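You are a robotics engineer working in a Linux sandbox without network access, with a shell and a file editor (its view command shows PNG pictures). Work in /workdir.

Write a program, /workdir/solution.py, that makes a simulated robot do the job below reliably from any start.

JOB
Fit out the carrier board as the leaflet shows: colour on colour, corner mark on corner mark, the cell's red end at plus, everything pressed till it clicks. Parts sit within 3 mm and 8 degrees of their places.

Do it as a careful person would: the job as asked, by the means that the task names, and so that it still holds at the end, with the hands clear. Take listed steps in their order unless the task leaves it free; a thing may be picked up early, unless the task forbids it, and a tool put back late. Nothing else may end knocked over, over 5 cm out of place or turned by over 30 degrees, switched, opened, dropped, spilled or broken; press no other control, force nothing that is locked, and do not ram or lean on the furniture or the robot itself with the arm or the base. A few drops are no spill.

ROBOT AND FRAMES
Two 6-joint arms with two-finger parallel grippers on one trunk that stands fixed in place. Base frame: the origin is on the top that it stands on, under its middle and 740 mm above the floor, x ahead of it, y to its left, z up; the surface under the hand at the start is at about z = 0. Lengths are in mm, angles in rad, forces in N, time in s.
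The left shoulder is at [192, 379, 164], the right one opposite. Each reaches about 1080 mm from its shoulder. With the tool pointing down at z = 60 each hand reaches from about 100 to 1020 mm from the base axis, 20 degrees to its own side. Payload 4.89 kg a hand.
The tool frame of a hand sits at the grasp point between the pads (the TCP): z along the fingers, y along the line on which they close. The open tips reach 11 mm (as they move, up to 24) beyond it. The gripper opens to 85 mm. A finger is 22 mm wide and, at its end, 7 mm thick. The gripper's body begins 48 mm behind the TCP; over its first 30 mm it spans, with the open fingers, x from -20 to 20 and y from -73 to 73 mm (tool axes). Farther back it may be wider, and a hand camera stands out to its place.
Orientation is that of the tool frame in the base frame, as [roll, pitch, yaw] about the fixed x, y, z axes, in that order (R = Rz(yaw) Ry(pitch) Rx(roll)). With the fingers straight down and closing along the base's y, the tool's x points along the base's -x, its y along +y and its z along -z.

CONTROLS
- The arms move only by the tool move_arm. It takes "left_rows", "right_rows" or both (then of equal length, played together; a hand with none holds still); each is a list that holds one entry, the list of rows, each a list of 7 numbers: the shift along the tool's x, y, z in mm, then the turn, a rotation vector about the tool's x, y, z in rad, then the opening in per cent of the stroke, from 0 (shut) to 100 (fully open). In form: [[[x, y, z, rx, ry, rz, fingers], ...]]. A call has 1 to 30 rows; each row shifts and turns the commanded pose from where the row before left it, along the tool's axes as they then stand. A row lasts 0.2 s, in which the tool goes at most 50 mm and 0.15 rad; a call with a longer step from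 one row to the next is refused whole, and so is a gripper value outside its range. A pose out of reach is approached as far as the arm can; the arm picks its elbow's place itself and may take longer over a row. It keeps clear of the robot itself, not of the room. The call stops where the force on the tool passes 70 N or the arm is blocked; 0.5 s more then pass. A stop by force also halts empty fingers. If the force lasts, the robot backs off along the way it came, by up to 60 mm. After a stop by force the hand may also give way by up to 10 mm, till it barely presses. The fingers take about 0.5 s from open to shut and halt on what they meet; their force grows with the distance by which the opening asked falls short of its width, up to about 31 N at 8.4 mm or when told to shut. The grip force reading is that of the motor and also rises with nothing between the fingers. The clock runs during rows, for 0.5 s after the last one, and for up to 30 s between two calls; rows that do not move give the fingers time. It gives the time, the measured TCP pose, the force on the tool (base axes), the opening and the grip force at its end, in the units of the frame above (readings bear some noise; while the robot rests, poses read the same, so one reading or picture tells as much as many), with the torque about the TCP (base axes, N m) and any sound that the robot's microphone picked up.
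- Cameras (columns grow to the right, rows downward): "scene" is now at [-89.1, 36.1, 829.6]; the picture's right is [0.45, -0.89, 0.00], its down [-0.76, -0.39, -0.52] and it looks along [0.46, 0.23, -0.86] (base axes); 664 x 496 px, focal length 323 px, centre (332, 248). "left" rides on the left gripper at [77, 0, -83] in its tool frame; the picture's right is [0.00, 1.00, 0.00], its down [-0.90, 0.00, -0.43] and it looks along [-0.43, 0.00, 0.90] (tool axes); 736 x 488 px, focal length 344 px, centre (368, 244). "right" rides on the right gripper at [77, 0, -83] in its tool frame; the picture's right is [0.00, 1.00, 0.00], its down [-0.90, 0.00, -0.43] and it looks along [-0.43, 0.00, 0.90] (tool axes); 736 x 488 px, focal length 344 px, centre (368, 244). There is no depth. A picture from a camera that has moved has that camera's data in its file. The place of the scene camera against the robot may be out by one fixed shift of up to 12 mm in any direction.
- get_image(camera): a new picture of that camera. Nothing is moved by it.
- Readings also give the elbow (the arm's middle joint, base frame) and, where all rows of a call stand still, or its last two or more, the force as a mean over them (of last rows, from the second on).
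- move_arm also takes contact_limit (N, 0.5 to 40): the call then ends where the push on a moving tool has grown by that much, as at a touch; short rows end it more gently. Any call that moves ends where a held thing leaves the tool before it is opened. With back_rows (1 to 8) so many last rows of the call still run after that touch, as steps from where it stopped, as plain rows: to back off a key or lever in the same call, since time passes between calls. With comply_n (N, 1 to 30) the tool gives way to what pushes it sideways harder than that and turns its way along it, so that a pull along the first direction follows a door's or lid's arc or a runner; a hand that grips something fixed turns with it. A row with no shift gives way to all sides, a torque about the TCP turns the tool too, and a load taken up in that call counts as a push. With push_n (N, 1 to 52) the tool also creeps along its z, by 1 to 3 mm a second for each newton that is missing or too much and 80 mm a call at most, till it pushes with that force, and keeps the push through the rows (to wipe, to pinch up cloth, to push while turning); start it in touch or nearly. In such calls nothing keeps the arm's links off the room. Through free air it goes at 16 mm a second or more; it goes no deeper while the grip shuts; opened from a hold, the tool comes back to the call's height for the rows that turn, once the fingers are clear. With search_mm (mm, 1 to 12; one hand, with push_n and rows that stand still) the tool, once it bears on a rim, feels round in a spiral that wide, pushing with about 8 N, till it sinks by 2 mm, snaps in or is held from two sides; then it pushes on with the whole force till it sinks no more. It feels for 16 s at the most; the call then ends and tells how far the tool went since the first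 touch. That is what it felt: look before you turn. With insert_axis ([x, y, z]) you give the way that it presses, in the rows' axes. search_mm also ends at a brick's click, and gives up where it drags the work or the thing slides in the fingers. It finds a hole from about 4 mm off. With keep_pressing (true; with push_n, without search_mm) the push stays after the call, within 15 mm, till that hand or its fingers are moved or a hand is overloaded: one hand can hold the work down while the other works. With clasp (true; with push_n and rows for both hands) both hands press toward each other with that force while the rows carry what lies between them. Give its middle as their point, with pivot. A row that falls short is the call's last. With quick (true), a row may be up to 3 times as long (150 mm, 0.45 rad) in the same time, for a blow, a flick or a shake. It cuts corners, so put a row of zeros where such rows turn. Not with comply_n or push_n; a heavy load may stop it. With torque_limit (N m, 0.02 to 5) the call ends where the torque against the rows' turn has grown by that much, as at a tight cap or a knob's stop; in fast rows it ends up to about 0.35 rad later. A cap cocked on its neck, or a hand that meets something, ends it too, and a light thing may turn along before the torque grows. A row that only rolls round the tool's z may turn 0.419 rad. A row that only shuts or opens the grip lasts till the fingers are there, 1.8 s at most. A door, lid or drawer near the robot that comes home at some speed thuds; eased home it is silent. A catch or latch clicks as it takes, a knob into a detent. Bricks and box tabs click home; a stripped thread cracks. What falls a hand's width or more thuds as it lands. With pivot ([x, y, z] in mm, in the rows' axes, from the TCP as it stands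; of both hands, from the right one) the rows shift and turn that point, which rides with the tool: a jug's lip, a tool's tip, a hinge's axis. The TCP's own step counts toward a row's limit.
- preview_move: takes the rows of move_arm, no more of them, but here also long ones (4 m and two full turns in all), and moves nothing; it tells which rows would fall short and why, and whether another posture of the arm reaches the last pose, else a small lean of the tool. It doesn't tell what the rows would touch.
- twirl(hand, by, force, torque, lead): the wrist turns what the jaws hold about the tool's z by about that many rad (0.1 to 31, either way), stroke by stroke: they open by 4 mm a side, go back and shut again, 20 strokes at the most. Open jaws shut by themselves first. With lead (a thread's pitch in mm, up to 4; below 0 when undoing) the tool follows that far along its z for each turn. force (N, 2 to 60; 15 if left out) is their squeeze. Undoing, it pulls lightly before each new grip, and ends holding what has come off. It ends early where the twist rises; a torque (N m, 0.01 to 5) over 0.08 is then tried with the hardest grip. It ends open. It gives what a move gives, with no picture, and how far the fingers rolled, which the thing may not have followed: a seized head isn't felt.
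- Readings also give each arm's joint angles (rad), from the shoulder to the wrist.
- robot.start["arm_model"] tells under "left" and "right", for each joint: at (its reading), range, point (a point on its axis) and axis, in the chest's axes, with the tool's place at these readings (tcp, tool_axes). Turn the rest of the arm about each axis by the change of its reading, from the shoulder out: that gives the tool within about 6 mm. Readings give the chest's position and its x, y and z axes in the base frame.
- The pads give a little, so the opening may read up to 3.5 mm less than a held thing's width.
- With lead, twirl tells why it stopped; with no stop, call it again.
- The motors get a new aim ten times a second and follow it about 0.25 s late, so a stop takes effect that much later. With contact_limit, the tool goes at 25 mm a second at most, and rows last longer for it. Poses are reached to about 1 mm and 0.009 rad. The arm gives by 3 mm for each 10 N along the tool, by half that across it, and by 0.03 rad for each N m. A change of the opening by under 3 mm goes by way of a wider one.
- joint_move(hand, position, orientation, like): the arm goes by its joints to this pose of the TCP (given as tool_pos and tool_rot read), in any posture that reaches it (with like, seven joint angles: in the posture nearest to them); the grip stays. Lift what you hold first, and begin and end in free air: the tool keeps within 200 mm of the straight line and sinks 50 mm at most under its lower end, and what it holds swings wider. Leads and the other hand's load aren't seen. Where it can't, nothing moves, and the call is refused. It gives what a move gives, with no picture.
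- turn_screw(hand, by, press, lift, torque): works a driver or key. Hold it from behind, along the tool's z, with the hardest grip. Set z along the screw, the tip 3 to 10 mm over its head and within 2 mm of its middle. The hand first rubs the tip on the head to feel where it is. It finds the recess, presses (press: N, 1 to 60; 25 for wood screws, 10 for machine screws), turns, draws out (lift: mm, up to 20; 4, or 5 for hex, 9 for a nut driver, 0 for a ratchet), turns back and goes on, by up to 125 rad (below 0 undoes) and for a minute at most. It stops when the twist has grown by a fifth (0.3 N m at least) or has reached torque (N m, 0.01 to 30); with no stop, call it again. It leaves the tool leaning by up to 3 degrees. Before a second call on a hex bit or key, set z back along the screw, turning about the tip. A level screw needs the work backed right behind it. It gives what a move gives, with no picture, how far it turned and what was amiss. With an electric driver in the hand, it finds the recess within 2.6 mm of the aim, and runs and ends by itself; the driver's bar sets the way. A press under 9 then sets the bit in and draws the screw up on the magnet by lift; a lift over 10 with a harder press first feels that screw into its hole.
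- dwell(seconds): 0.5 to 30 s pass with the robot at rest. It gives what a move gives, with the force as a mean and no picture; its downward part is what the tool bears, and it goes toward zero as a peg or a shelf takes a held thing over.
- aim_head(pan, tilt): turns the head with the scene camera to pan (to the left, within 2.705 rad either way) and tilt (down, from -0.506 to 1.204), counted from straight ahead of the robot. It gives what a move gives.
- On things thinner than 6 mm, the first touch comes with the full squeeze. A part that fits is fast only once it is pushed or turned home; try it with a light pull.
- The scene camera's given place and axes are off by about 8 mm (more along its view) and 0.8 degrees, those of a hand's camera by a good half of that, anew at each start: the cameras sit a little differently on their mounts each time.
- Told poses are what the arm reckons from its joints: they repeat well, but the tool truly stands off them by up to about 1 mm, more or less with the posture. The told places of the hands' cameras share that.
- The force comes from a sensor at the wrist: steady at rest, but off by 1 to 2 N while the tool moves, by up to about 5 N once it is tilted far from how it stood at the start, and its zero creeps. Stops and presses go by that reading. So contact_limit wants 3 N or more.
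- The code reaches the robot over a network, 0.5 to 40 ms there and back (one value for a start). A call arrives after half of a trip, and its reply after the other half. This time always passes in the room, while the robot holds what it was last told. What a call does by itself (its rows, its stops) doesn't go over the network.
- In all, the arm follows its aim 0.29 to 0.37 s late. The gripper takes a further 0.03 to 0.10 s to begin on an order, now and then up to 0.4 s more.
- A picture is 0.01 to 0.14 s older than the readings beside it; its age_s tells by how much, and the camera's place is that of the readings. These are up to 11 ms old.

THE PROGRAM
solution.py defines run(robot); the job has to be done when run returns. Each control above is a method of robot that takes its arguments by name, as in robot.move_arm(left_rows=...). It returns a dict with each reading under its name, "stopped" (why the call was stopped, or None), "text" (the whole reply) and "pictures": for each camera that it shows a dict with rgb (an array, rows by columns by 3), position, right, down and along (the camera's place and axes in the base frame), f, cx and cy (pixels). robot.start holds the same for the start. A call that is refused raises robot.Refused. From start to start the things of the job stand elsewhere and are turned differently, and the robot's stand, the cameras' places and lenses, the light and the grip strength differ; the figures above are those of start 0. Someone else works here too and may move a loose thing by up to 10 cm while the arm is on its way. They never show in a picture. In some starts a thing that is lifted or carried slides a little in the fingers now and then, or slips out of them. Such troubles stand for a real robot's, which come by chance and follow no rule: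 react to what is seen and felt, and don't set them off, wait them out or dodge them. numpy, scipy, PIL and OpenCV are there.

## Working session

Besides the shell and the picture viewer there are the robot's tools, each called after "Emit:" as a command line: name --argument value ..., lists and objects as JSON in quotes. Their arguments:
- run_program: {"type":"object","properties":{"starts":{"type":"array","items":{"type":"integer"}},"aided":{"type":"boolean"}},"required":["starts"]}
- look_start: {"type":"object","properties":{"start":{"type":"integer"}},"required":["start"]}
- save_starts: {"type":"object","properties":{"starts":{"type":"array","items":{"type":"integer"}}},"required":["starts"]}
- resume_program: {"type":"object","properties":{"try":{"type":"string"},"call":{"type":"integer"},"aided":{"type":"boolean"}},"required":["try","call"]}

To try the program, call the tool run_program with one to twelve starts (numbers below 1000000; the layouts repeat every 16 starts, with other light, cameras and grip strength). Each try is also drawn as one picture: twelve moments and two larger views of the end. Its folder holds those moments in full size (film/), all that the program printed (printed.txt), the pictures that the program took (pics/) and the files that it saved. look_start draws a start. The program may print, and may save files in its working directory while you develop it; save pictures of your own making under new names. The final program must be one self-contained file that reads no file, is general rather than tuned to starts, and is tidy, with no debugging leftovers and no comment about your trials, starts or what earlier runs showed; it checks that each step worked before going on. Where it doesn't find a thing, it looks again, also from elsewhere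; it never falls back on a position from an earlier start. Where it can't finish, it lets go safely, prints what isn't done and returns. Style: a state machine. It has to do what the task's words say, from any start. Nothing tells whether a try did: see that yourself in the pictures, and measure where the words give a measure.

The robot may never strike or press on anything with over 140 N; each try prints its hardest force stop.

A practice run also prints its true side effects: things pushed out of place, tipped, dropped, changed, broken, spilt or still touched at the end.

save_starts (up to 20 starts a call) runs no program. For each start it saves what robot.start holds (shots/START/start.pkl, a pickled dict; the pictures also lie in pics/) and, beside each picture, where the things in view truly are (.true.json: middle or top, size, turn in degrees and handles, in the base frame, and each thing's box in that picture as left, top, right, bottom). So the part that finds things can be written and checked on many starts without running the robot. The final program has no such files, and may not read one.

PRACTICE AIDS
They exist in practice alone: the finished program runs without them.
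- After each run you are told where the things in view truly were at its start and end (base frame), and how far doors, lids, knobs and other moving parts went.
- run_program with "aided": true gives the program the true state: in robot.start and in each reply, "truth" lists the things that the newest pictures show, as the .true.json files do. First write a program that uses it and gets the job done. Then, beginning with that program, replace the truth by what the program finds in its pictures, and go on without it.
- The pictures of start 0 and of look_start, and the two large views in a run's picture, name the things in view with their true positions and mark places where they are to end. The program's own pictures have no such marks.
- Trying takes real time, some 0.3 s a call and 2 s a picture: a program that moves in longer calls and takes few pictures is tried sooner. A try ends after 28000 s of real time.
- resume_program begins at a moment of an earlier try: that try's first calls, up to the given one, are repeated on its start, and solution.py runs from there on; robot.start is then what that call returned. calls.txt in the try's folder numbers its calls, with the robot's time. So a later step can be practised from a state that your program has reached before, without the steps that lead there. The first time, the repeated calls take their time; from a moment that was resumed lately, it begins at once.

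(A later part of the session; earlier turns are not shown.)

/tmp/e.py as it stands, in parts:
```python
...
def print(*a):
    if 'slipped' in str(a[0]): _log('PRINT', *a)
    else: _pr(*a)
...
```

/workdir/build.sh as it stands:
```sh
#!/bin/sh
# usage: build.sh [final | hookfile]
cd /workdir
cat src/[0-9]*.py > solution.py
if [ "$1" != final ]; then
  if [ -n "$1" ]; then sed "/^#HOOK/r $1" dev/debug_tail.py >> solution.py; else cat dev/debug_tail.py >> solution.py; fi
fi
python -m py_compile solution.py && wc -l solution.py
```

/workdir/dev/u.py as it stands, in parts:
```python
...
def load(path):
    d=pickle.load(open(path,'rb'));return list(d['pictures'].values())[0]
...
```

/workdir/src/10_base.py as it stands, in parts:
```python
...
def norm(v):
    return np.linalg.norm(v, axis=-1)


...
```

```bash
cd /workdir; cat src/60_job.py; cat dev/debug_tail.py dev/hook_drop.py
```

```text
# ---------------------------------------------------------------------------------------------
# The job, as a state machine: each state is a method that gives the next one
# ---------------------------------------------------------------------------------------------

ATTEMPTS = 14           # looks at a part, each followed by a try to fit it, before it is given up
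PRESSES = 4             # on a part that does not go home, before it is taken out and set in anew
SQUEEZE = 5.0           # how much less than a part's width the fingers are asked for while carrying
ENTERED = 3.2           # how far above its resting level a part may stop and yet be in its socket
CARRY_LEVEL = 48.0      # of a carried part's lowest point
MIDDLE, SIDES = [(0, -0.28)], [(-0.33, -0.15), (0.33, -0.15)]       # spots in a hand's picture


class Job:
    def __init__(self, robot):
        self.robot = robot
        self.workspace = Workspace(robot)
        self.table = Table()
        self.planner = Planner(self.workspace, self.table)
        self.waiting = list(STEPS)
        self.arm = self.workspace.arms[0]
        self.step = self.kind = self.sighting = self.plan = self.last_seen = None
        self.held = None        # the held part in the tool's frame
        self.home = None        # the part's place, as the working hand sees it from close by
        self.attempts = self.presses = 0
        self.overview = []      # the first pictures of the table, each with the spot that it is aimed at
        self.hunt = iter(())    # the search for the present part
        self.worth = None       # the sightings that are worth a close look, as a test

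    def run(self):
        state = self.find_leaflet
        while state:
            try:
                state = state()
            except (Trouble, self.robot.Refused) as trouble:
                print(f'{state.__name__}: {trouble}')
                state = self.after_trouble(state)
        for kind, x, y in STEPS:
            if (kind, x, y) not in self.table.fitted:
                print(f'Not done: the {kind.name} is not in its place.')

    def after_trouble(self, state):
        """The state that follows one that has failed."""
        self.attempts += 0.5
        if state == self.finish:
            return None
        if self.step is None:
            return self.find_board if self.table.leaflet and self.attempts < 1.5 else self.finish
        return self.finish if state == self.recover else self.recover

    # Getting to know the table

    def find_leaflet(self):
        """The leaflet, and the wall behind it, have to be known before an arm swings about."""
        picture = self.robot.start['pictures']['scene']
        for _ in range(4):
            view = self.workspace.view(picture, Lens())
            ground = grid(np.arange(80, 400, 10), np.arange(-600, 600, 10))
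            view.lens.balance = neutral_balance(view.sample(view.project(ground))[view.shows(ground)])
            spots = grid(np.arange(0, 1250, 140), np.arange(-1190, 1200, 140)).reshape(-1, 3)
            in_frame = (abs(view.project(spots) - view.middle) < view.middle).all(1)
            spots = spots[in_frame & (abs(norm(spots) - 800) < 500)]
            score, pose = best_fit(LEAFLET, [view], sweep(LEAFLET, [view], spots, 80, 8, 0.2), SLIDING, (6, 4, 2))
            if score > 0.26:
                self.table.leaflet = pose
                self.workspace.furnish(pose)
                return self.find_board
            for arm in self.workspace.arms:
                east, north, _ = arm.pose.p - arm.shoulder
                inward = min(1.2, 0.35 - arm.sign * np.arctan2(north, east))
                place = arm.shoulder + (330 * np.cos(inward), -330 * np.sin(inward) * arm.sign, 240)
                arm.slide(arm.pose.shifted(Z * (place[2] - arm.pose.p[2])), 40)
                arm.slide(Pose(Posture(arm, place[None], -Z[None]).rotations(np.zeros(1))[0], place), 40)
            picture = self.robot.get_image(camera='scene')['pictures']['scene']
        raise Trouble('the leaflet is not to be seen')

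    def cells(self, half_width, depth, spacing):
        """Points that cover the free table in front of the leaflet."""
        cells = self.table.leaflet(grid(np.arange(-half_width, half_width + 1, spacing),
                                        np.arange(-depth, depth - 640, spacing), 8).reshape(-1, 3))
        feet = np.vstack([MAST[:1]] + [arm.pedestal[:1] for arm in self.workspace.arms])
        clear = (norm(cells[:, None] - feet[:, :3]) - feet[:, 3]).min(1)
        return cells[(clear > 25) & (self.workspace.furniture.distance(cells) > 8)]

    def cover(self, cells, distance, enough):
        """Take pictures from above, one by one, till no more than enough of the cells are unseen."""
        while len(cells) > enough:
            options = []
            for target, arm in itertools.product(cells[::len(cells) // 14 + 1], self.workspace.arms):
                for cost, pose in self.workspace.viewpoints(arm, target, distance, MIDDLE)[::2]:
                    camera = pose @ CAMERA_IN_TOOL
                    right, down, depth = camera.local(cells).T
                    seen = (abs(right) < 0.95 * depth) & (abs(down / depth + 0.28) < 0.37) & (depth < 1.15 * distance)
                    seen &= ~behind_balls(camera.p, cells, np.vstack([MAST, arm.posture([pose]).links()[0][0]]))
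                    options.append((seen.sum() / (4 + cost), arm, pose, target))
            if not options:
                return
            _, arm, pose, target = max(options, key=lambda option: option[0])
            cells = cells[norm(cells - target) > 1]
            try:
                view = self.workspace.look_from(arm, [(0, pose)], target)
            except Trouble:
                continue
            whole = view.shows(cells[:, None] + grid([-22, 22], [-22, 22]).reshape(-1, 3)).all(1)
            sight = cells - view.camera.p
            cells = cells[~(whole & (norm(sight[:, :2]) < -1.25 * sight[:, 2]))]
            yield view, target

    def find_board(self):
        """Look the table over from above, and find the board in those pictures."""
        shape, self.overview = self.table.board_shape, []
        for half_width, depth, distance in ((620, 600, 370), (800, 720, 450)):
            cells = self.cells(half_width, depth, 35)
            self.overview += self.cover(cells, distance, len(cells) // 16)
            views = [view for view, _ in self.overview]
            green = np.max([likeness(view.sample(view.project(cells + Z * 10)[None], 3)[0], shape.paint[0])
                            * view.shows(cells) for view in views], 0)
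            amount = (norm(cells[:, None] - cells) < 110) @ green
            spot = cells[amount.argmax()] * (1, 1, 0)
            near = cells[norm(cells - spot) < 150]
            views = sorted(views, key=lambda view: -view.shows(near).sum())[:1]
            guesses = [pose for _, pose in search(shape, views, spot, 90, upright_rotations(shape), 3)]
            score, pose = best_fit(shape, views, guesses, slack((30, 30, 6), (0.01, 0.01, 0.2)), (9, 5, 3, 2))
            if score > 0.25:
                self.table.board = Pose.flat(*pose.p[:2], BOARD_TOP, pose.yaw)
                return self.learn_cameras
        raise Trouble('the board is not to be seen')

    def learn_cameras(self):
        """Show the board to each hand's camera from all round, to learn how that camera sits."""
        table = self.table
        for arm in self.workspace.arms:
            views = []
            for distance in (260, 190, 260, 190):
                options = [(0.3 * cost + 4 * max([pose.R[:, 1] @ view.camera.R[:, 0] for view in views], default=0), pose)
                           for cost, pose in self.workspace.viewpoints(arm, table.board.p, distance, SIDES)]
                views.append(self.workspace.look_from(arm, options, table.board.p))
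            table.board = calibrate(table.board_shape, views, table.board)
            if agreement(table.board_shape, table.board, views) < 0.3:
                raise Trouble(f"the {arm.side} camera's pictures of the board do not agree")
        return self.map_table

    def map_table(self):
        """With the cameras known, place the leaflet, the trays and the parts in the first pictures."""
        table, views = self.table, [view for view, _ in self.overview]
        table.leaflet = refine(LEAFLET, table.leaflet, views, slack((12, 12, 1e-3), (1e-5, 1e-5, 0.02)), (18, 9, 5, 3))
        self.workspace.furnish(table.leaflet)
        for side in (-1, 1):
            guesses = search(TRAY, views, table.leaflet((side * 340, -300, 0)), 200, upright_rotations(TRAY), 4)
            _, tray = best_fit(TRAY, views, [pose for _, pose in guesses], SLIDING, (14, 7, 4, 2))
            if max(Outline(TRAY, tray, view).support(tray) for view in views) > 0.45:
                table.trays.append(tray)
        for view, target in self.overview:
            table.scan(view, target, 420)
        return self.next_step

    # Finding a part

    def next_step(self):
        self.step = self.waiting.pop(0) if self.waiting else None
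        if self.step is None:
            return self.finish
        self.kind, self.attempts, self.planner.tried = self.step[0], 0, []
        self.begin_hunt(None)
        self.listen_anew()
        return self.find_part

    def begin_hunt(self, last_seen):
        self.last_seen, self.hunt = last_seen, self.further_views(last_seen)
        self.worth = next(self.hunt)

    def further_views(self, last_seen):
        """Look for the part near where it was, then ever wider. Yields which sightings are now worth a close look."""
        def worth(share, reach=None):
            return lambda each: each.score > share * SURE and (not reach or norm(each.centre - last_seen) < reach)

        if last_seen is not None:
            yield worth(1, 160)
            cells = self.cells(800, 780, 25)
            for view, target in self.cover(cells[norm(cells - last_seen) < 125], 280, 2):
                self.table.scan(view, target, 300)
                yield worth(1, 160)
                self.table.scan(view, last_seen, 150, [self.kind], tumbled=True)
                yield worth(1, 160)
            yield worth(0.7, 160)
        yield worth(0.75)
        for distance, tumbled in ((360, False), (300, True)):
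            for view, target in self.cover(self.cells(700, 720, 35), distance, 6):
                self.table.scan(view, target, 400, [self.kind] if tumbled else None, tumbled)
                yield worth(1)
            yield worth(0.6)

    def find_part(self):
        """Choose the likeliest sighting of the part; without one, look again."""
        if self.attempts >= ATTEMPTS:
            print(f'The {self.kind.name} is given up.')
            return self.next_step
        sightings = [each for each in self.table.sightings if each.kind is self.kind and self.worth(each)]
        if sightings:
            self.sighting = max(sightings, key=lambda sighting: sighting.score)
            return self.inspect
        self.worth = next(self.hunt, None)
        if self.worth is None:
            print(f'The {self.kind.name} is not to be found.')
            return self.next_step
        return self.find_part

    def close_views(self, target):
        """Two close pictures of a spot from different directions, by the hand that is better placed for that."""
        def options(arm, eye=None):
            """Viewpoints; given where the first picture is taken from, those near it cost more."""
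            def overlap(pose):
                return 0 if eye is None else 0.55 - norm(unit(pose(CAMERA_IN_TOOL.p) - target) - unit(eye - target))

            return [(cost + extra + 10 * max(0, overlap(pose)), pose)
                    for distance, spots, extra in ((175, SIDES, 0), (175, MIDDLE, 1.5), (230, SIDES + MIDDLE, 2.5))
                    for cost, pose in self.workspace.viewpoints(arm, target, distance, spots)]

        def awkwardness(arm):
            first, pose = min(options(arm), key=lambda option: option[0], default=(np.inf, arm.pose))
            second = min([cost for cost, _ in options(arm, pose(CAMERA_IN_TOOL.p))], default=np.inf)
            return first + second + abs(norm((target - arm.shoulder)[:2]) - 480) / 75

        for arm in sorted(self.workspace.arms, key=awkwardness):
            self.arm = arm
            try:
                view = self.workspace.look_from(arm, options(arm), target)
                return [view, self.workspace.look_from(arm, options(arm, view.camera.p), target)]
            except Trouble:
                continue
        raise Trouble('neither camera finds a place to look from')

    def inspect(self):
        """Measure the part and what lies about it from close by."""
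        table, centre = self.table, self.sighting.centre
        believed = self.sighting.score > 1.25 * SURE
        table.sightings = [sighting for sighting in table.sightings if sighting is not self.sighting]
        views = self.close_views(centre)
        self.sighting = identify(self.kind, views, table.on_floor(centre), 16)
        if self.sighting.score < SURE or not table.is_loose(self.sighting):
            self.attempts += 0.2
            if believed and (self.last_seen is None or norm(self.last_seen - centre) < 25):
                self.begin_hunt(centre)
            return self.find_part
        self.attempts += 1
        self.last_seen = centre = self.sighting.centre
        if self.in_socket(self.sighting.pose) and self.presses < PRESSES:
            return self.judge(self.sighting.pose)
        table.forget(centre, 50)
        for view in views:
            table.scan(view, centre, 76)
        table.forget(centre, 0.5 * min(self.kind.shape.high[:2] - self.kind.shape.low[:2]) + 5)
        table.sightings = [sighting for sighting in table.sightings
                           if self.kind.shape.distance(self.sighting.pose.local(sighting.centre)) > 4] + [self.sighting]
        table.trays = [refine(TRAY, tray, views, slack((3, 3, 1e-3), (1e-5, 1e-5, 0.01)),
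                              use=lambda points: norm(points - centre) < 120) for tray in table.trays]
        return self.choose_grasp

    # Moving a part

    def choose_grasp(self):
        self.plan = self.planner.direct(self.sighting, self.step, self.arm) or self.planner.roundabout(self.sighting)
        if self.plan is None:
            raise Trouble(f'the fingers cannot get at the {self.kind.name}')
        self.arm = self.plan.arm
        return self.pick

    def pick(self):
        """Hover, see that the part is still there, go down gently and close the fingers."""
        arm, plan, shape = self.arm, self.plan, self.kind.shape
        tool = plan.pick @ plan.grasp.hand
        way = approach(tool)
        arm.opening = plan.opening
        self.planner.tried.append(tool)
        if self.workspace.travel(arm, tool.shifted(way * 45)):
            raise Trouble('the hand did not get above the part')
< truncated lines 277-372 >
...mpts < ATTEMPTS:
                    table.board = Pose.flat(*board.p[:2], BOARD_TOP, board.yaw)
                    return self.carry if self.holding() else self.look_for_it_near(self.place(table.board))
        raise Trouble('the board is not where it was')

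    def place(self, board):
        return board @ Pose.flat(*self.step[1:], self.kind.seat)

    def align(self):
        """See the held part, which may have slid or swung in the fingers, and the board in one picture."""
        arm, shape = self.arm, self.kind.shape
        view = self.workspace.look(arm)
        swings = () if shape.axis is Z else (-0.25, 0.25, -0.5, 0.5)
        freedom, fits = slack((2, 0.1, 0.1), (0.005, 0.02 if swings else 0.003, 0.003), arm.pose.R), []
        for slid, swung in [(slid, 0) for slid in (0, -3, 3, -6, 6)] + [(0, swung) for swung in swings]:
            guess = self.held.turned(turn(Y * swung), self.held(Z * self.kind.hold)).shifted(X * slid)
            part = refine(shape, arm.pose @ guess, [view], freedom)
            fits.append((Outline(shape, part, view).support(part) - 0.015 * abs(slid) - 0.15 * (swung != 0), part))
        score, part = max(fits, key=lambda fit: fit[0])
        self.held = arm.pose.inverse @ part
        view.hide(part(shape.points))
        board = self.see_board(view)
        if board is None:
            return self.find_board_again
        self.home = board @ self.plan.goal
        return self.insert

    def insert(self):
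        """Set the held part into its socket. A round one, or one that lands on the rim, feels its way in."""
        arm, kind = self.arm, self.kind
        resting = (self.home @ self.held.inverse).shifted(Z * (kind.rest - kind.seat))
        above = resting.shifted(Z * (kind.entry - kind.rest + 4))
        self.planner.tried.append(resting)
        if not arm.can_follow([above, resting]) or arm.follow([above.shifted(Z * 5), above], rest=1):
            raise Trouble(f'the {arm.side} arm does not get down to the socket')
        arm.slide(resting, 1.5, contact_limit=4)
        if self.holding() and (kind.shape.axis is Z or arm.pose.p[2] > resting.p[2] + ENTERED):
            arm.grip(0)
            arm.press(min(kind.push, 15), search_mm=3)
        if not self.holding():
            return self.slipped
        short = arm.pose.p[2] - resting.p[2]
        if short > ENTERED and not arm.clicked:
            raise Trouble(f'the {kind.name} does not enter its socket')
        self.let_go()
        return self.check_seat

    def check_seat(self):
        """Look how the part sits in its socket."""
        kind, view = self.kind, self.workspace.look(self.arm)
        board = self.see_board(view)
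        if board is None:
            return self.find_board_again
        home = self.place(board)
        guesses = [home] + [home @ Pose(turn(X * rock), Z * (kind.rest - kind.seat))
                            for rock in ((0, -0.3, 0.3, -0.55, 0.55) if kind.spread else (0,))]
        freedom = slack((0.15, 0.3, 1), (0.1, 0.05, 0.01), board.R)
        fits = [refine(kind.shape, guess, [view], freedom, (5, 3, 2)) for guess in guesses]
        scores = [Outline(kind.shape, fit, view).support(fit) for fit in fits]
        scores[0] += 0.15 * self.clicked()
        score, part = max(scores), fits[np.argmax(scores)]
        return self.judge(part) if score > SURE and self.in_socket(part) else self.look_for_it_near(home)

    def in_socket(self, part):
        home = self.place(self.table.board)
        return any(pose.R[:, 0] @ home.R[:, 0] > 0.95 and pose.tilt < 0.75 and norm((pose.p - home.p)[:2]) < 4.5
                   for pose in alike(self.kind.shape, part))

    def listen_anew(self):
        self.presses = 0
        for arm in self.workspace.arms:
            arm.clicked = False

    def clicked(self):
        return any(arm.clicked for arm in self.workspace.arms)

    def judge(self, part):
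        """A part is home once it has clicked and is seen to be down and level; after the last press, nearly so."""
        rise, tilt = part.p[2] - BOARD_TOP - self.kind.seat, part.tilt if self.kind.spread else 0
        down = rise < (1.3 if self.kind.spread else 2.2) and tilt < 0.055
        if down and self.clicked() or self.presses == PRESSES and rise < 2.5 and tilt < 0.12:
            self.table.mark_fitted(self.step)
            return self.next_step
        self.sighting = Sighting(self.kind, part, 1)
        return self.press if self.presses < PRESSES else self.look_for_it_near(part)

    def press(self):
        """Press the part home with the fingertips; a module's raised end is first drawn level."""
        kind, part, home = self.kind, self.sighting.pose, self.place(self.table.board)
        self.table.forget(home.p, 25)
        high_end = np.sign(part.R[2, 1]) * min(kind.shape.high[1], 14) if kind.spread else 0
        askew = home.local(part.p)[2] < 3 and abs(part.R[2, 1]) > 0.04
        self.arm, tool = self.planner.thumb(self.step, self.arm, 0.5 * high_end * askew)
        arm, end = self.arm, (0, high_end, kind.deck)
        raised = home.local(part(end)) - end if kind.spread else Z * (kind.rest - kind.seat)
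        touch = tool.shifted(home.R @ raised)
        arm.opening = kind.spread
        if self.workspace.travel(arm, touch.shifted(Z * 8), 14):
            raise Trouble('the hand did not get above the part')
        level = tool.shifted(home.R @ (raised[0], 0, min(raised[2], kind.rest - kind.seat - 1)))
        arm.follow(arm.line(arm.pose, touch, 2) + arm.line(touch, level, 1.5), contact_limit=12)
        arm.press(kind.push + 5 * self.presses, comply_n=2)
        self.presses += 1
        arm.slide(arm.pose.shifted(Z * 16), 10)
        arm.opening = 50
        arm.slide(tool.shifted(Z * 45), 12, rest=2)
        return self.check_seat

    # When something has gone wrong, and at the end

    def recover(self):
        """Set whatever is held aside, or else lift the hand; then start the part anew."""
        arm, plan = self.arm, self.plan
        if self.holding():
            goal = self.planner.aside(arm, Sighting(self.kind, arm.pose @ self.held, 1), plan.grasp) if plan.direct else None
            plan.goal, plan.direct = goal, False
            return self.carry if goal else self.put_down
        self.held, arm.load = None, np.zeros((0, 3))
        arm.slide(arm.pose.shifted(approach(arm.pose) * max(0, 80 - arm.pose.p[2])), 10)
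        return self.find_part

    def finish(self):
        """Take both hands well clear of the work."""
        if self.table.board is not None:
            work = np.array([[*self.table.board.p, 120]])
            for arm in [arm for arm in self.workspace.arms if not self.workspace.park(arm, work)]:
                self.workspace.park(arm, work)


def run(robot):
    Job(robot).run()


# ======== development wrapper (not part of the final program) ========
import pickle as _pk, sys as _sys, time as _time, traceback as _tb
_LOG = open('log.txt', 'w')
_S = dict(t=0.0, n=0, truth={}, state='', job=None, last=[])
_NAMES = {'blue disp':'display','black pro':'processor','teal radi':'radio','red pulse':'pulse sensor','purple mo':'motion sensor','grey buzz':'buzzer','orange vi':'motor','yellow cl':'clock','white cha':'charger','green ter':'terminal block','knurled s':'knob','green but':'green cap','blue butt':'blue cap','yellow bu':'yellow cap','red butto':'red cap','blue lith':'cell'}
np.set_printoptions(precision=1, suppress=True, linewidth=200)
def _log(*a):
    _LOG.write(' '.join(str(x) for x in a) + '\n'); _LOG.flush()
_print = print
def print(*a):
    _log('PRINT', *a)
    _S['p'] = _S.get('p', 0) + 1
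    if not str(a[0]).startswith('Not done') and _S['p'] < 9: _print(f"[{_S['n']}]", *[str(x)[:110] for x in a])
def _fmt(v):
    if isinstance(v, Pose): return f'<{v.p} y{np.degrees(v.yaw):.1f} t{np.degrees(v.tilt):.1f}>'
    if isinstance(v, (float, np.floating)): return f'{v:.2f}'
    if isinstance(v, Sighting): return f'{v.kind.name}:{v.score:.2f}{_fmt(v.pose)}'
    return str(v)
def _err(kind, pose):
    c = pose(kind.shape.centre)
    ts = [t for t in _S['last'] if _NAMES.get(t['name'][:9]) == kind.name]
    if not ts: return 'truth?'
    t = min(ts, key=lambda t: norm(c - t['centre']))
    low = pose(kind.shape.points)[:, 2].min()
    return f"ERR {np.append((c - t['centre'])[:2], low - t['foot_top_z'][0])} yaw {np.degrees(wrap(pose.yaw - np.radians(t['yaw']))) if kind.shape.axis is not Z else 0:.1f} tt {t['tilt']}"
class _Proxy:
    def __init__(s, r): s.r = r; s.start = r.start; s.Refused = r.Refused
    def __getattr__(s, name):
        def call(**kw):
            d = getattr(s.r, name)(**kw); _S['n'] += 1; _S['t'] = d.get('t', _S['t'])
            if name == 'move_arm':
                side = 'left' if 'left_rows' in kw else 'right'; rows = kw[side + '_rows'][0]
                odd = [l.replace('the force on the tool changed by as much as was asked', 'touch').split('; the commanded')[0][:170] for l in d['text'].split('\n') if not l.startswith(('left_', 'right_', 'chest', 'head', 't:', 'left joints', 'right joints', 'stops so far'))]
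                _log(f"   {_S['n']} {side[0]} n{len(rows)}", np.array(d[side + '_tool_pos']), 'F', np.array(d[side + '_force']), f"w{d[side + '_grip_width']:.1f}/{rows[-1][6] * .85:.1f} g{d[side + '_grip_force']:.0f}", {k: v for k, v in kw.items() if 'rows' not in k and 'axis' not in k} or '', *odd)
            elif name == 'preview_move' and 'fall short' in d['text']: _log(f"   {_S['n']} PREVIEW", d['text'][d['text'].find('('):][:100])
            elif name == 'get_image':
                _S['last'] = d.get('truth') or []; _log(f"   {_S['n']} picture {kw['camera']}")
            return d
        return call
_view = Workspace.view
def _logview(self, picture, lens, arm=None):
    v = _view(self, picture, lens, arm); j = _S['job']
    _pk.dump(dict(picture={**picture, 'rgb': cv2.imencode('.jpg', picture['rgb'], [cv2.IMWRITE_JPEG_QUALITY, 98, cv2.IMWRITE_JPEG_SAMPLING_FACTOR, cv2.IMWRITE_JPEG_SAMPLING_FACTOR_444])[1]}, side=arm.side if arm else 'scene', hidden=v.hidden[::4, ::4].copy(), truth=_S['last'], state=_S['state'],
                  step=STEPS.index(j.step) if j.step else None, fitted=[STEPS.index(s) for s in j.table.fitted], tool=arm and (arm.pose.R, arm.pose.p), width=arm and arm.width, held=j.held and (j.held.R, j.held.p),
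                  board=j.table.board and (j.table.board.R, j.table.board.p)), open(f"v{_S['n']:04d}.pkl", 'wb'))
    return v
Workspace.view = _logview
def _save(j):
    P = lambda p: p and (p.R, p.p)
    _pk.dump(dict(lens={a.side: (a.lens.mount.R, a.lens.mount.p, a.lens.balance) for a in j.workspace.arms}, leaflet=P(j.table.leaflet), board=P(j.table.board), trays=[P(t) for t in j.table.trays]), open('world.pkl', 'wb'))
def _wrap(name):
    f = getattr(Job, name)
    def g(self):
        _S['state'] = name; t0 = _time.process_time(); loc = {}
        _log(f"{name} [{self.kind.name if self.kind else ''}] t={_S['t']}")
        def tracer(frame, event, arg):
            if frame.f_code is not f.__code__: return None
            frame.f_trace_lines = False
            def ret(frame, event, arg):
                if event == 'return': loc.update(frame.f_locals)
                return ret
            _sys.settrace(lambda *a: None)
            return ret
        _sys.settrace(tracer)
        try: return f(self)
        finally:
            _sys.settrace(None)
            out = [f'{k}={_fmt(loc[k])}' for k in ('score', 'pose', 'rise', 'short', 'slid', 'foot') if k in loc]
            if name in ('pick', 'align', 'check_seat') and 'part' in loc: out += [_fmt(loc['part']), _err(self.kind, loc['part'])]
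            if name == 'align' and self.held: out += ['moved', self.held(self.kind.shape.centre) - self.plan.grasp.hand.inverse(self.kind.shape.centre), np.degrees(rotvec(self.held.R @ self.plan.grasp.hand.R)), 'home', _fmt(self.home)]
            if name == 'inspect': out += [_fmt(self.sighting), _err(self.kind, self.sighting.pose), 'near', [f'{s.kind.name}:{s.score:.2f}' for s in self.table.sightings if s is not self.sighting and norm(s.centre - self.sighting.centre) < 80]]
            if name == 'choose_grasp' and self.plan: p = self.plan; out += [p.arm.side, 'direct' if p.direct else 'ROUND', f'cost {p.cost:.1f} w{p.grasp.width} open {p.opening} lean {np.degrees(p.grasp.lean):.0f}', p.grasp.hand.inverse(Z * self.kind.hold) - Z * finger_reach(p.grasp.width), _fmt(p.goal)]
            if name == 'choose_grasp': out += ['ATSITE ' + _fmt(s) for s in self.table.sightings if s.score > .32 and s is not self.sighting and norm((s.centre - self.place(self.table.board).p)[:2]) < 40]
            if name == 'learn_cameras': out += [_fmt(self.table.board)] + [(a.lens.mount.p, rotvec(a.lens.mount.R) * 1000, a.lens.balance * 100) for a in self.workspace.arms]
            if name == 'map_table': out += [_fmt(self.table.leaflet), *map(_fmt, self.table.trays)] + ['\n      ' + _fmt(s) for s in sorted(self.table.sightings, key=lambda s: -s.score)[:30]]
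            if name in ('learn_cameras', 'map_table'): _save(self)
            _log(f' ={name}', *out, f'cpu {_time.process_time() - t0:.1f}')
    g.__name__ = name
    setattr(Job, name, g)
for _n, _f in list(vars(Job).items()):
    if callable(_f) and _f.__code__.co_argcount == 1 and _n not in ('run', 'holding', 'further_views', 'listen_anew', 'clicked'): _wrap(_n)
#HOOK
def run(robot):
    t0 = _time.time()
    _S['job'] = job = Job(_Proxy(robot))
    try: job.run()
    except Exception: _log(_tb.format_exc()); _print(_tb.format_exc()[-700:])
    _print('fitted', len(job.table.fitted), 'calls', _S['n'], 'sim', _S['t'], 'real', round(_time.time() - t0), 'cpu', round(_time.process_time()))

_carry, _fv, _done = Job.carry, Job.further_views, set()
def _is35(j): return norm(np.array(j.robot.start['pictures']['scene']['position']) - [-100.8, 56.3, 831.8]) < 0.01
def _fv2(self, last_seen):
    g = _fv(self, last_seen)
    if last_seen is None and _is35(self):
        next(g); yield lambda each: each.score > SURE
    yield from g
Job.further_views = _fv2
def carry(self):
    k = STEPS.index(self.step)
    rng = np.random.default_rng([k, int(abs(sum(self.robot.start['pictures']['scene']['position'])) * 100)])
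    if k in _done or _is35(self) or not self.plan.direct or rng.random() > 0.55: return _carry(self)
    _done.add(k); arm = self.arm
    arm.slide(self.raised(arm.pose), 8)
    path = next(self.workspace.routes(arm, self.raised(self.table.board @ self.plan.goal @ self.held.inverse), 22), None)
    if not path: return _carry(self)
    path = path[:max(4, int(len(path) * rng.uniform(0.2, 1.15)))]
    if not self.workspace.make_way(arm, path): return _carry(self)
    if path[:-3]: arm.follow(path[:-3])
    arm.opening = self.plan.grasp.width + 4
    arm.follow(path[-3:], rest=2)
    return self.slipped
Job.carry = carry
_pr = print
def print(*a):
    if 'slipped' in str(a[0]): _log('PRINT', *a)
    else: _pr(*a)
```

```bash
cd /workdir; cat dev/lib.py dev/ed.py dev/dropview.py dev/drops.py dev/capplan.py; ls runs | tail -30
```

```text
import glob,pickle,sys,time
for f in sorted(glob.glob('/workdir/src/[0-9]*.py')): exec(compile(open(f).read(),f,'exec'),globals())
from u import mont
def draw(im,view,shape,pose,s=1,o=(0,0),col=(0,255,0)):
    ol=Outline(shape,pose,view)
    for q,t in zip(view.project(pose(ol.points)),ol.trust):
        q=(q-o)*s;cv2.circle(im,(int(round(q[0])),int(round(q[1]))),1,col if t>.5 else (255,0,255),-1)
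def crop(view,shape,pose,n=330,k=1.4,dots=True):
    c=pose(shape.centre);uv=view.project(c);r=shape.radius*k*view.f/view.camera.local(c)[2];s=n/2/r;o=uv-r
    im=cv2.warpAffine(view.rgb,np.array([[s,0,-s*o[0]],[0,s,-s*o[1]]]),(n,n),flags=cv2.INTER_CUBIC)
    if dots:draw(im,view,shape,pose,s,o)
    return im
KINDS=list(dict.fromkeys(k for k,_,_ in STEPS))
NAMES={'blue disp':'display','black pro':'processor','teal radi':'radio','red pulse':'pulse sensor','purple mo':'motion sensor','grey buzz':'buzzer','orange vi':'motor','yellow cl':'clock','white cha':'charger','green ter':'terminal block','knurled s':'knob','green but':'green cap','blue butt':'blue cap','yellow bu':'yellow cap','red butto':'red cap','blue lith':'cell'}
def kind_of(t):
    n=NAMES.get(t['name'][:9]);return next((k for k in KINDS if k.name==n),None)
import os
class Run:
    def __init__(s,name):
        s.dir=sorted(glob.glob(f'/workdir/runs/{name}*'))[0]
        w=pickle.load(open(s.dir+'/world.pkl','rb')) if os.path.exists(s.dir+'/world.pkl') else dict(lens={},leaflet=None,board=None,trays=[])
        s.lens={k:Lens() for k in ('left','right','scene')}
        for k,(R,p,b) in w['lens'].items(): s.lens[k]=Lens(Pose(R,p),b)
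        P=lambda q:q and Pose(*q)
        s.leaflet,s.board,s.trays=P(w['leaflet']),P(w['board']),[P(t) for t in w['trays']]
        s.ids=sorted(int(f[-8:-4]) for f in glob.glob(s.dir+'/v*.pkl'))
    def raw(s,n): return pickle.load(open(f'{s.dir}/v{n:04d}.pkl','rb'))
    def view(s,n):
        d=s.raw(n);pic=dict(d['picture'],rgb=cv2.imdecode(d['picture']['rgb'],1))
        v=View(pic,s.lens[d['side']]);v.hidden=cv2.resize(d['hidden'],v.hidden.shape[::-1],interpolation=cv2.INTER_NEAREST)
        d.pop('picture');v.d=d;v.n=n;return v
    def views(s,*states): return [v for v in map(s.view,s.ids) if v.d['state'] in states]
def true_pose(t):
    k=kind_of(t);p=Pose.flat(0,0,0,np.radians(t['yaw']))
    return Pose(p.R,np.append((np.array(t['centre'])-p(k.shape.centre))[:2],t['foot_top_z'][0]))
def sub(path, old, new, count=1):
    s = open('/workdir/src/' + path).read()
    assert s.count(old) >= 1, (path, old[:60], 'missing')
    assert count != 1 or s.count(old) == 1, (path, old[:60], s.count(old))
    open('/workdir/src/' + path, 'w').write(s.replace(old, new))
def between(path, start, end, new):
    s = open('/workdir/src/' + path).read()
    i = s.index(start); j = s.index(end, i + 1) if end else len(s)
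    open('/workdir/src/' + path, 'w').write(s[:i] + new + s[j:])
from lib import *
import re
# args: run:step:k ... shows the k-th inspect pair of that step, cropped round the found pose
ims=[]
for a in sys.argv[2:]:
    nm,step,k=a.split(':'); r=Run(sys.argv[1]+'_start'+nm)
    L=open(r.dir+'/log.txt').read().split('\n'); res=[]; s=-1; last=None
    for l in L:
        if l.startswith('next_step'): s+=1
        if ' picture ' in l: last=int(l.split()[0])
        if l.startswith(' =inspect') and s==int(step): res.append((last,l))
    n,l=res[int(k)]; v=r.view(n); kind=STEPS[int(step)][0]
    p=np.array(re.search(r'<\[(.*?)\]',l).group(1).split(),float)
    ts=[t for t in v.d['truth'] if kind_of(t) is kind]
    print(a,n,re.sub(' +',' ',l)[10:70],[(t['centre'],t['tilt']) for t in ts])
    im=crop(v,kind.shape,Pose(np.eye(3),p),300,50/kind.shape.radius,False); cv2.putText(im,a,(4,16),0,.5,(255,255,0),1); ims.append(im)
mont(ims,5,'a')
import re,glob,sys
n=0;easy=0
for f in sorted(glob.glob(f'/workdir/runs/{sys.argv[1]}*/log.txt')):
    cur=None
    for l in open(f):
        m=re.match(r'PRINT The (.*) slipped',l)
        if m and cur is None: cur=[f.split('start')[1].split('/')[0],m.group(1).replace(' ','_')[:10]]; continue
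        if cur is None: continue
        if l.startswith(' =inspect'):
            m=re.search(r':([\d.]+)<.* t([\d.]+)> (?:.*tt (\d+))?',l); cur.append(f'i{float(m.group(1))*10:.0f}:{float(m.group(2)):.0f}({m.group(3) or "?"})' if float(m.group(1))>=.4 else 'i-')
        elif l.startswith(' =choose'):
            m=re.search(r'(ROUND|direct).* w(\d+).* lean (\S+).* t([\d.]+)>',l); cur.append(f'{m.group(1)[0]}{m.group(3)}' + (f'>{float(m.group(4)):.0f}' if float(m.group(4)) else '') if m else 'NOPLAN')
        elif l.startswith('PRINT') and 'cannot get' not in l: cur.append('!'+''.join(w[0] for w in l.split()[1:7]))
        elif l.startswith('next_step'):
            n+=1
            if len(cur)<=4 or (len(cur)==5 and 'i-' in cur): easy+=1
            else: print(' '.join(cur[:int(sys.argv[2])]+(['..',cur[-1]] if len(cur)>int(sys.argv[2]) else [])))
            cur=None
print(n,'drops',easy,'easy')
from lib import *
import types
r=Run('021_start10')
for n in r.ids:
    t=[t for t in r.raw(n)['truth'] if t['name'].startswith('yellow bu')]
    if t and n<552: print(n,t[0]['centre'],end='; ')
start=pickle.load(open('/workdir/shots/10/start.pkl','rb'))
ws=Workspace(types.SimpleNamespace(start=start)); ws.furnish(r.leaflet)
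T=Table(); T.leaflet,T.board,T.trays=r.leaflet,r.board,r.trays
P=Planner(ws,T); step=STEPS[15]
s=Sighting(step[0],Pose.flat(164,-464,0),1); T.sightings=[s]
for f in (lambda:P.direct(s,step,ws.arms[1]),lambda:P.roundabout(s)):
    t0=time.time();p=f()
    print(p and (p.arm.side,np.degrees(p.grasp.lean),p.cost,(p.pick@p.grasp.hand).R.round(2),p.goal.p,np.degrees(p.goal.tilt)),time.time()-t0)
vs=[r.view(n) for n in r.ids if 543<n<551]
ims=[]
for v in vs:
    im=v.rgb.copy(); draw(im,v,step[0].shape,s.pose); ims.append(im); print(v.n,v.d['side'],v.camera.p)
mont(ims,2,'a')
019_start7
020_start3
021_start10
021_start11
021_start12
021_start13
021_start15
021_start3
021_start4
021_start6
021_start8
021_start9
022_start16
022_start17
022_start18
022_start19
022_start21
022_start23
022_start26
022_start30
022_start35
022_start42
024_start35
024_start48
024_start49
024_start50
024_start52
024_start55
024_start57
024_start60
```

```bash
cd /workdir; sed -n 268,378p src/60_job.py
```

```text
        """Hover, see that the part is still there, go down gently and close the fingers."""
        arm, plan, shape = self.arm, self.plan, self.kind.shape
        tool = plan.pick @ plan.grasp.hand
        way = approach(tool)
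        arm.opening = plan.opening
        self.planner.tried.append(tool)
        if self.workspace.travel(arm, tool.shifted(way * 45)):
            raise Trouble('the hand did not get above the part')
        view = self.workspace.look(arm)
        if view.shows(self.sighting.centre[None], 30)[0]:
            part = refine(shape, plan.pick, [view], slack((2, 2, 0.1), (1e-3, 1e-3, 0.02)), (5, 3, 2))
            score = Outline(shape, part, view).support(part)
            if score < 0.33 - 0.03 * self.attempts:
                self.planner.tried.pop()
                return self.find_part
            tool = part @ plan.grasp.hand
        stopped = arm.slide(tool.shifted(way * 22), 12, rest=1) or arm.slide(tool, 2.5, contact_limit=5)
        if stopped or norm(arm.pose.p - tool.p) > 3.5:
            raise Trouble('the fingers did not get down beside the part')
        arm.grip(plan.grasp.width - SQUEEZE)
        if abs(arm.width - plan.grasp.width) > 1.6:
            gripped = arm.width
            arm.grip(plan.opening)
            raise Trouble(f'the fingers closed to {gripped:.1f} mm on a part of {plan.grasp.width:.0f} mm')
        self.held = plan.grasp.hand.inverse.shifted((tool.p - arm.pose.p) @ tool.R * (1, 0, 1))
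        arm.load = self.held(list(itertools.product(*zip(shape.low, shape.high))))
        self.table.forget(self.sighting.centre, 3)
        self.listen_anew()
        return self.carry

    def holding(self):
        return self.held is not None and abs(self.arm.width - self.plan.grasp.width) < 2.5

    def raised(self, tool):
        """The tool pose above this one at which the held part clears everything on the table."""
        return tool.shifted(Z * max(0, CARRY_LEVEL - tool(self.arm.load)[:, 2].min()))

    def carry(self):
        """Lift the part and take it, low and slowly, to above its goal."""
        arm, plan = self.arm, self.plan
        goal = self.table.board @ plan.goal if plan.direct else plan.goal
        for _ in range(3):
            stopped = (arm.slide(self.raised(arm.pose), 8)
                       or self.workspace.travel(arm, self.raised(goal @ self.held.inverse), 22))
            if stopped:
                arm.grip(arm.opening)
            if not self.holding():
                return self.slipped
            if not stopped:
                return self.align if plan.direct else self.put_down
        raise Trouble(f'carrying was stopped: {stopped}')

    def slipped(self):
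        """The part has left the fingers: look for it below them."""
        print(f'The {self.kind.name} slipped out of the fingers.')
        part = self.arm.pose @ self.held
        self.let_go()
        return self.look_for_it_near(part)

    def look_for_it_near(self, part):
        centre = part(self.kind.shape.centre)
        self.begin_hunt(self.table.on_floor(centre))
        self.table.sightings.append(Sighting(self.kind, part.shifted(self.last_seen + Z * 8 - centre), 1))
        return self.find_part

    def let_go(self, rise=45):
        """Open the fingers a little and draw them up."""
        arm = self.arm
        arm.grip(self.plan.grasp.width + 6)
        self.held, arm.load = None, np.zeros((0, 3))
        arm.slide(arm.pose.shifted(approach(arm.pose) * rise), 12, rest=2)

    def put_down(self):
        """Lower the held part till it touches, and leave it there."""
        arm = self.arm
        lowest = arm.pose(self.held(self.kind.shape.points))[:, 2].min()
        drop = lowest - self.table.floor_at(arm.pose(self.held.p))
        if arm.slide(arm.pose.shifted(-Z * drop), 2, contact_limit=4):
            arm.slide(arm.pose.shifted(Z), 2)
        part = arm.pose @ self.held
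        self.let_go()
        return self.look_for_it_near(part)

    # Fitting a part

    def see_board(self, view):
        """The board as this hand sees it near the part's place, or None if it is no longer there."""
        table, site = self.table, self.table.board((*self.step[1:], 0))
        score, board = locate_board(table.board_shape, table.board, view, slack((8, 8, 0.1), (0.002, 0.002, 0.04)),
                                    lambda points: norm(points - site) < 130)
        if score < (0.25 if norm(board((*self.step[1:], 0)) - site) < 3 else 0.42):
            return None
        table.board = Pose.flat(*board.p[:2], BOARD_TOP, board.yaw)
        return table.board.shifted(board((*self.step[1:], 0)) - table.board((*self.step[1:], 0)))

    def find_board_again(self):
        """The board has been moved: look for it from higher up."""
        table, shape, around = self.table, self.table.board_shape, self.table.board.p
        self.attempts += 1
        for distance in (280, 380):
            view = self.workspace.look_from(self.arm, self.workspace.viewpoints(self.arm, around, distance, MIDDLE), around)
            for _, guess in search(shape, [view], around * (1, 1, 0), 130, upright_rotations(shape), 2):
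                score, board = locate_board(shape, guess, view, slack((20, 20, 0.1), (0.002, 0.002, 0.1)))
                if score > 0.42 and self.attempts < ATTEMPTS:
                    table.board = Pose.flat(*board.p[:2], BOARD_TOP, board.yaw)
                    return self.carry if self.holding() else self.look_for_it_near(self.place(table.board))
        raise Trouble('the board is not where it was')

    def place(self, board):
        return board @ Pose.flat(*self.step[1:], self.kind.seat)
```

```bash
cd /workdir; ./build.sh final; cp solution.py dev/good_final_a.py
```

```text
1955 solution.py
```

Emit:
run_program --starts '[200,201,202,203]'

```text
start 200: the program ran to its end; ended at 1027 s after 608 calls; force stops 0; side effects: none; picture: runs/025_start200/film.png
truly, at the start (base frame, mm): green carrier board middle [381.0, -57.0, 18.0], turned -93.0 degrees; teal radio module middle [324.0, 286.0, 11.0], turned 66.0 degrees; black processor module middle [462.0, 233.0, 11.0], turned 48.0 degrees; blue display module middle [657.0, 283.0, 7.0], turned 9.0 degrees; purple motion sensor module middle [167.0, 35.0, 6.0], turned 29.0 degrees; red pulse sensor module middle [312.0, 423.0, 6.0], turned 78.0 degrees; white charging module middle [220.0, 109.0, 9.0], turned -59.0 degrees; yellow clock module middle [233.0, 311.0, 10.0], turned 163.0 degrees; orange vibration module middle [568.0, 269.0, 7.0], turned 25.0 degrees; grey buzzer module middle [485.0, 331.0, 14.0], turned -58.0 degrees; green terminal block middle [526.0, -229.0, 10.0], turned 93.0 degrees; green terminal block middle [437.0, -238.0, 10.0], turned 152.0 degrees; knurled silver knob middle [294.0, -274.0, 12.0], turned 113.0 degrees; yellow button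 cap middle [482.0, -417.0, 9.0], turned -39.0 degrees; green button cap middle [416.0, -433.0, 9.0], turned -156.0 degrees; blue lithium cell middle [468.0, -295.0, 11.0], turned 118.0 degrees
truly, at the end (base frame, mm): green carrier board middle [381.0, -57.0, 18.0], turned -93.0 degrees; teal radio module middle [438.0, 46.0, 25.0], turned -92.0 degrees; black processor module middle [433.0, -7.0, 25.0], turned -93.0 degrees; blue display module middle [433.0, -72.0, 25.0], turned -93.0 degrees; purple motion sensor module middle [430.0, -129.0, 24.0], turned -92.0 degrees; red pulse sensor module middle [427.0, -175.0, 25.0], turned -93.0 degrees; white charging module middle [380.0, 49.0, 25.0], turned -93.0 degrees; yellow clock module middle [374.0, -87.0, 25.0], turned -92.0 degrees; orange vibration module middle [372.0, -131.0, 25.0], turned -93.0 degrees; grey buzzer module middle [370.0, -173.0, 28.0], turned -93.0 degrees; green terminal block middle [323.0, 22.0, 29.0], turned 87.0 degrees; green terminal block middle [325.0, 60.0, 29.0], turned -92.0 degrees; knurled silver knob middle [319.0, -60.0, 33.0], turned 144.0 degrees; knurled silver knob middle [321.0, -22.0, 33.0], turned 0.0 degrees; green button cap middle [313.0, -174.0, 28.0], turned -116.0 degrees; blue lithium cell middle [377.0, -19.0, 29.0], turned -93.0 degrees
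The motion sensor slipped out of the fingers.

start 201: the program ran to its end; ended at 1201 s after 727 calls; force stops 0; side effects: none; picture: runs/025_start201/film.png
truly, at the start (base frame, mm): green carrier board middle [371.0, 132.0, 18.0], turned -89.0 degrees; teal radio module middle [428.0, 395.0, 11.0], turned 29.0 degrees; black processor module middle [346.0, 433.0, 11.0], turned -147.0 degrees; blue display module middle [198.0, 257.0, 7.0], turned 175.0 degrees; purple motion sensor module middle [321.0, 325.0, 10.0], turned 92.0 degrees; red pulse sensor module middle [452.0, 468.0, 10.0], turned -72.0 degrees; white charging module middle [350.0, 590.0, 7.0], turned -114.0 degrees; orange vibration module middle [524.0, 342.0, 9.0], turned -130.0 degrees; grey buzzer module middle [265.0, 419.0, 14.0], turned 106.0 degrees; green terminal block middle [516.0, 187.0, 10.0], turned -7.0 degrees; green terminal block middle [410.0, -232.0, 14.0], turned 138.0 degrees; knurled silver knob middle [253.0, -108.0, 12.0], turned 143.0 degrees; knurled silver knob middle [201.0, 22.0, 8.0], turned 113.0 degrees; red button cap middle [580.0, -138.0, 5.0], turned -33.0 degrees; blue lithium cell middle [474.0, -208.0, 11.0], turned 92.0 degrees; module tray middle [370.0, 430.0, 6.0], turned -90.0 degrees
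truly, at the end (base frame, mm): green carrier board middle [371.0, 132.0, 18.0], turned -89.0 degrees; teal radio module middle [421.0, 238.0, 25.0], turned -89.0 degrees; black processor module middle [420.0, 184.0, 25.0], turned -89.0 degrees; blue display module middle [423.0, 120.0, 25.0], turned -89.0 degrees; purple motion sensor module middle [424.0, 62.0, 24.0], turned -89.0 degrees; red pulse sensor module middle [424.0, 16.0, 25.0], turned -89.0 degrees; white charging module middle [363.0, 237.0, 25.0], turned -89.0 degrees; yellow clock module middle [365.0, 101.0, 25.0], turned -89.0 degrees; orange vibration module middle [366.0, 57.0, 25.0], turned -88.0 degrees; grey buzzer module middle [223.0, 88.0, 10.0], turned -28.0 degrees; green terminal block middle [308.0, 207.0, 29.0], turned -89.0 degrees; green terminal block middle [307.0, 245.0, 29.0], turned 91.0 degrees; knurled silver knob middle [308.0, 163.0, 33.0], turned 179.0 degrees; knurled silver knob middle [309.0, 125.0, 33.0], turned 139.0 degrees; yellow button cap middle [310.0, 63.0, 28.0], turned -54.0 degrees; green button cap middle [311.0, 11.0, 28.0], turned -91.0 degrees
The buzzer slipped out of the fingers.
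pick: the fingers did not get down beside the part
pick: the fingers did not get down beside the part
pick: the fingers did not get down beside the part
pick: the fingers did not get down beside the part
pick: the fingers did not get down beside the part
pick: the fingers did not get down beside the part
pick: the fingers did not get down beside the part
pick: the fingers did not get down beside the part
The buzzer is given up.
Not done: the buzzer is not in its place.

start 202: the program ran to its end; ended at 1076 s after 634 calls; force stops 0; side effects: none; picture: runs/025_start202/film.png
truly, at the start (base frame, mm): green carrier board middle [377.0, -124.0, 18.0], turned -180.0 degrees; teal radio module middle [228.0, 27.0, 7.0], turned -74.0 degrees; black processor module middle [472.0, 310.0, 11.0], turned -170.0 degrees; blue display module middle [387.0, 20.0, 7.0], turned -22.0 degrees; purple motion sensor module middle [244.0, 329.0, 10.0], turned -95.0 degrees; red pulse sensor module middle [154.0, 171.0, 6.0], turned 122.0 degrees; white charging module middle [232.0, 90.0, 7.0], turned -22.0 degrees; yellow clock module middle [626.0, 251.0, 7.0], turned -102.0 degrees; orange vibration module middle [427.0, 178.0, 11.0], turned 29.0 degrees; grey buzzer module middle [294.0, 208.0, 14.0], turned 7.0 degrees; green terminal block middle [534.0, -280.0, 10.0], turned 87.0 degrees; green terminal block middle [390.0, -281.0, 14.0], turned 155.0 degrees; knurled silver knob middle [214.0, -298.0, 8.0], turned -176.0 degrees; knurled silver knob middle [270.0, -379.0, 12.0], turned 175.0 degrees; blue button cap middle [498.0, -358.0, 9.0], turned -114.0 degrees; green button cap middle [365.0, -403.0, 9.0], turned 180.0 degrees
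truly, at the end (base frame, mm): green carrier board middle [376.0, -124.0, 18.0], turned -180.0 degrees; teal radio module middle [483.0, -175.0, 25.0], turned -179.0 degrees; black processor module middle [429.0, -173.0, 25.0], turned -179.0 degrees; blue display module middle [365.0, -176.0, 25.0], turned -179.0 degrees; purple motion sensor module middle [307.0, -176.0, 24.0], turned -179.0 degrees; red pulse sensor module middle [261.0, -177.0, 25.0], turned 180.0 degrees; white charging module middle [482.0, -117.0, 25.0], turned -179.0 degrees; yellow clock module middle [346.0, -118.0, 25.0], turned -180.0 degrees; orange vibration module middle [302.0, -119.0, 25.0], turned 180.0 degrees; grey buzzer module middle [260.0, -118.0, 28.0], turned -180.0 degrees; green terminal block middle [452.0, -61.0, 29.0], turned -179.0 degrees; green terminal block middle [490.0, -61.0, 29.0], turned -180.0 degrees; knurled silver knob middle [370.0, -62.0, 33.0], turned -151.0 degrees; knurled silver knob middle [408.0, -62.0, 33.0], turned -156.0 degrees; yellow button cap middle [308.0, -62.0, 28.0], turned -122.0 degrees; blue lithium cell middle [414.0, -118.0, 29.0], turned -180.0 degrees

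start 203: the program ran to its end; ended at 1116 s after 675 calls; force stops 0; side effects: none; picture: runs/025_start203/film.png
truly, at the start (base frame, mm): green carrier board middle [380.0, 30.0, 18.0], turned -90.0 degrees; teal radio module middle [253.0, -7.0, 7.0], turned 100.0 degrees; black processor module middle [170.0, 73.0, 7.0], turned -166.0 degrees; blue display module middle [414.0, 325.0, 11.0], turned -81.0 degrees; red pulse sensor module middle [285.0, 260.0, 10.0], turned 58.0 degrees; white charging module middle [395.0, 415.0, 11.0], turned 159.0 degrees; yellow clock module middle [507.0, 129.0, 7.0], turned -18.0 degrees; orange vibration module middle [549.0, 314.0, 7.0], turned -58.0 degrees; grey buzzer module middle [565.0, 373.0, 10.0], turned -77.0 degrees; green terminal block middle [439.0, -336.0, 14.0], turned -79.0 degrees; green terminal block middle [149.0, -237.0, 10.0], turned 148.0 degrees; knurled silver knob middle [515.0, 7.0, 8.0], turned -175.0 degrees; knurled silver knob middle [330.0, -354.0, 12.0], turned 85.0 degrees; green button cap middle [624.0, -199.0, 5.0], turned -85.0 degrees; blue lithium cell middle [557.0, -312.0, 7.0], turned -153.0 degrees; test board leaflet middle [649.0, 42.0, 133.0], turned -86.0 degrees
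truly, at the end (base frame, mm): green carrier board middle [380.0, 30.0, 18.0], turned -90.0 degrees; teal radio module middle [432.0, 136.0, 25.0], turned -90.0 degrees; black processor module middle [430.0, 82.0, 25.0], turned -90.0 degrees; blue display module middle [432.0, 18.0, 25.0], turned -90.0 degrees; purple motion sensor module middle [432.0, -40.0, 24.0], turned -90.0 degrees; red pulse sensor module middle [432.0, -86.0, 25.0], turned -90.0 degrees; white charging module middle [374.0, 136.0, 25.0], turned -90.0 degrees; yellow clock module middle [374.0, 0.0, 25.0], turned -89.0 degrees; orange vibration module middle [374.0, -44.0, 25.0], turned -90.0 degrees; grey buzzer module middle [374.0, -86.0, 28.0], turned -91.0 degrees; knurled silver knob middle [318.0, 62.0, 33.0], turned -164.0 degrees; knurled silver knob middle [318.0, 24.0, 33.0], turned 142.0 degrees; red button cap middle [318.0, -12.0, 28.0], turned -179.0 degrees; yellow button cap middle [318.0, -38.0, 28.0], turned 162.0 degrees; blue button cap middle [318.0, -64.0, 28.0], turned -115.0 degrees; green button cap middle [318.0, -90.0, 28.0], turned -57.0 degrees
The processor slipped out of the fingers.
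pick: the fingers did not get down beside the part
The green cap slipped out of the fingers.
```

```bash
cd /workdir/runs/025_start201; ls | head; ls pics | wc -l; ls pics | head -5; cat printed.txt | head -30; grep -n "left the tool" calls.txt | head; sed -n 1,3p calls.txt | cut -c1-300
```

```text
calls.txt
film
film.png
pics
printed.txt
solution.py
310
000_left.json
000_left.png
000_right.json
000_right.png
000_scene.json
The buzzer slipped out of the fingers.
pick: the fingers did not get down beside the part
pick: the fingers did not get down beside the part
pick: the fingers did not get down beside the part
pick: the fingers did not get down beside the part
pick: the fingers did not get down beside the part
pick: the fingers did not get down beside the part
pick: the fingers did not get down beside the part
pick: the fingers did not get down beside the part
The buzzer is given up.
Not done: the buzzer is not in its place.
1 3.1 s preview_move
2 5.3 s move_arm
3 5.3 s get_image
```

```bash
cd /workdir/runs/025_start201; python - <<'E'
import json,glob,numpy as np
for f in sorted(glob.glob('pics/*.json')):
    d=json.load(open(f))
    p=np.array(d['position']);a=np.array(d['along'])
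    t=np.array([223,88,10.]);v=t-p
    if np.linalg.norm(v)<260 and v@a/np.linalg.norm(v)>0.85: print(f[5:-5],p.round(),end='; ')
E
```

```text
035_left [340.  61. 191.]; 269_left [263. 124. 187.]; 272_left [361. 112. 195.]; 285_left [350.  35. 196.]; 298_left [358. 116. 195.]; 310_left [354.  39. 198.]; 323_left [358. 116. 196.]; 336_left [353.  32. 193.]; 349_left [359. 116. 194.]; 361_left [355. 120. 195.]; 374_left [354.  38. 197.]; 618_left [135.  55. 167.]; 621_left [177. -46. 166.]; 624_left [175.  95. 157.]; 631_left [253. 179. 160.]; 640_left [253. 180. 182.]; 695_right [309. 113. 178.]; 712_right [332. -14. 159.]; 721_right [331. -14. 177.]; 738_right [359.   6. 142.]; 747_right [361.   5. 162.]; 
```

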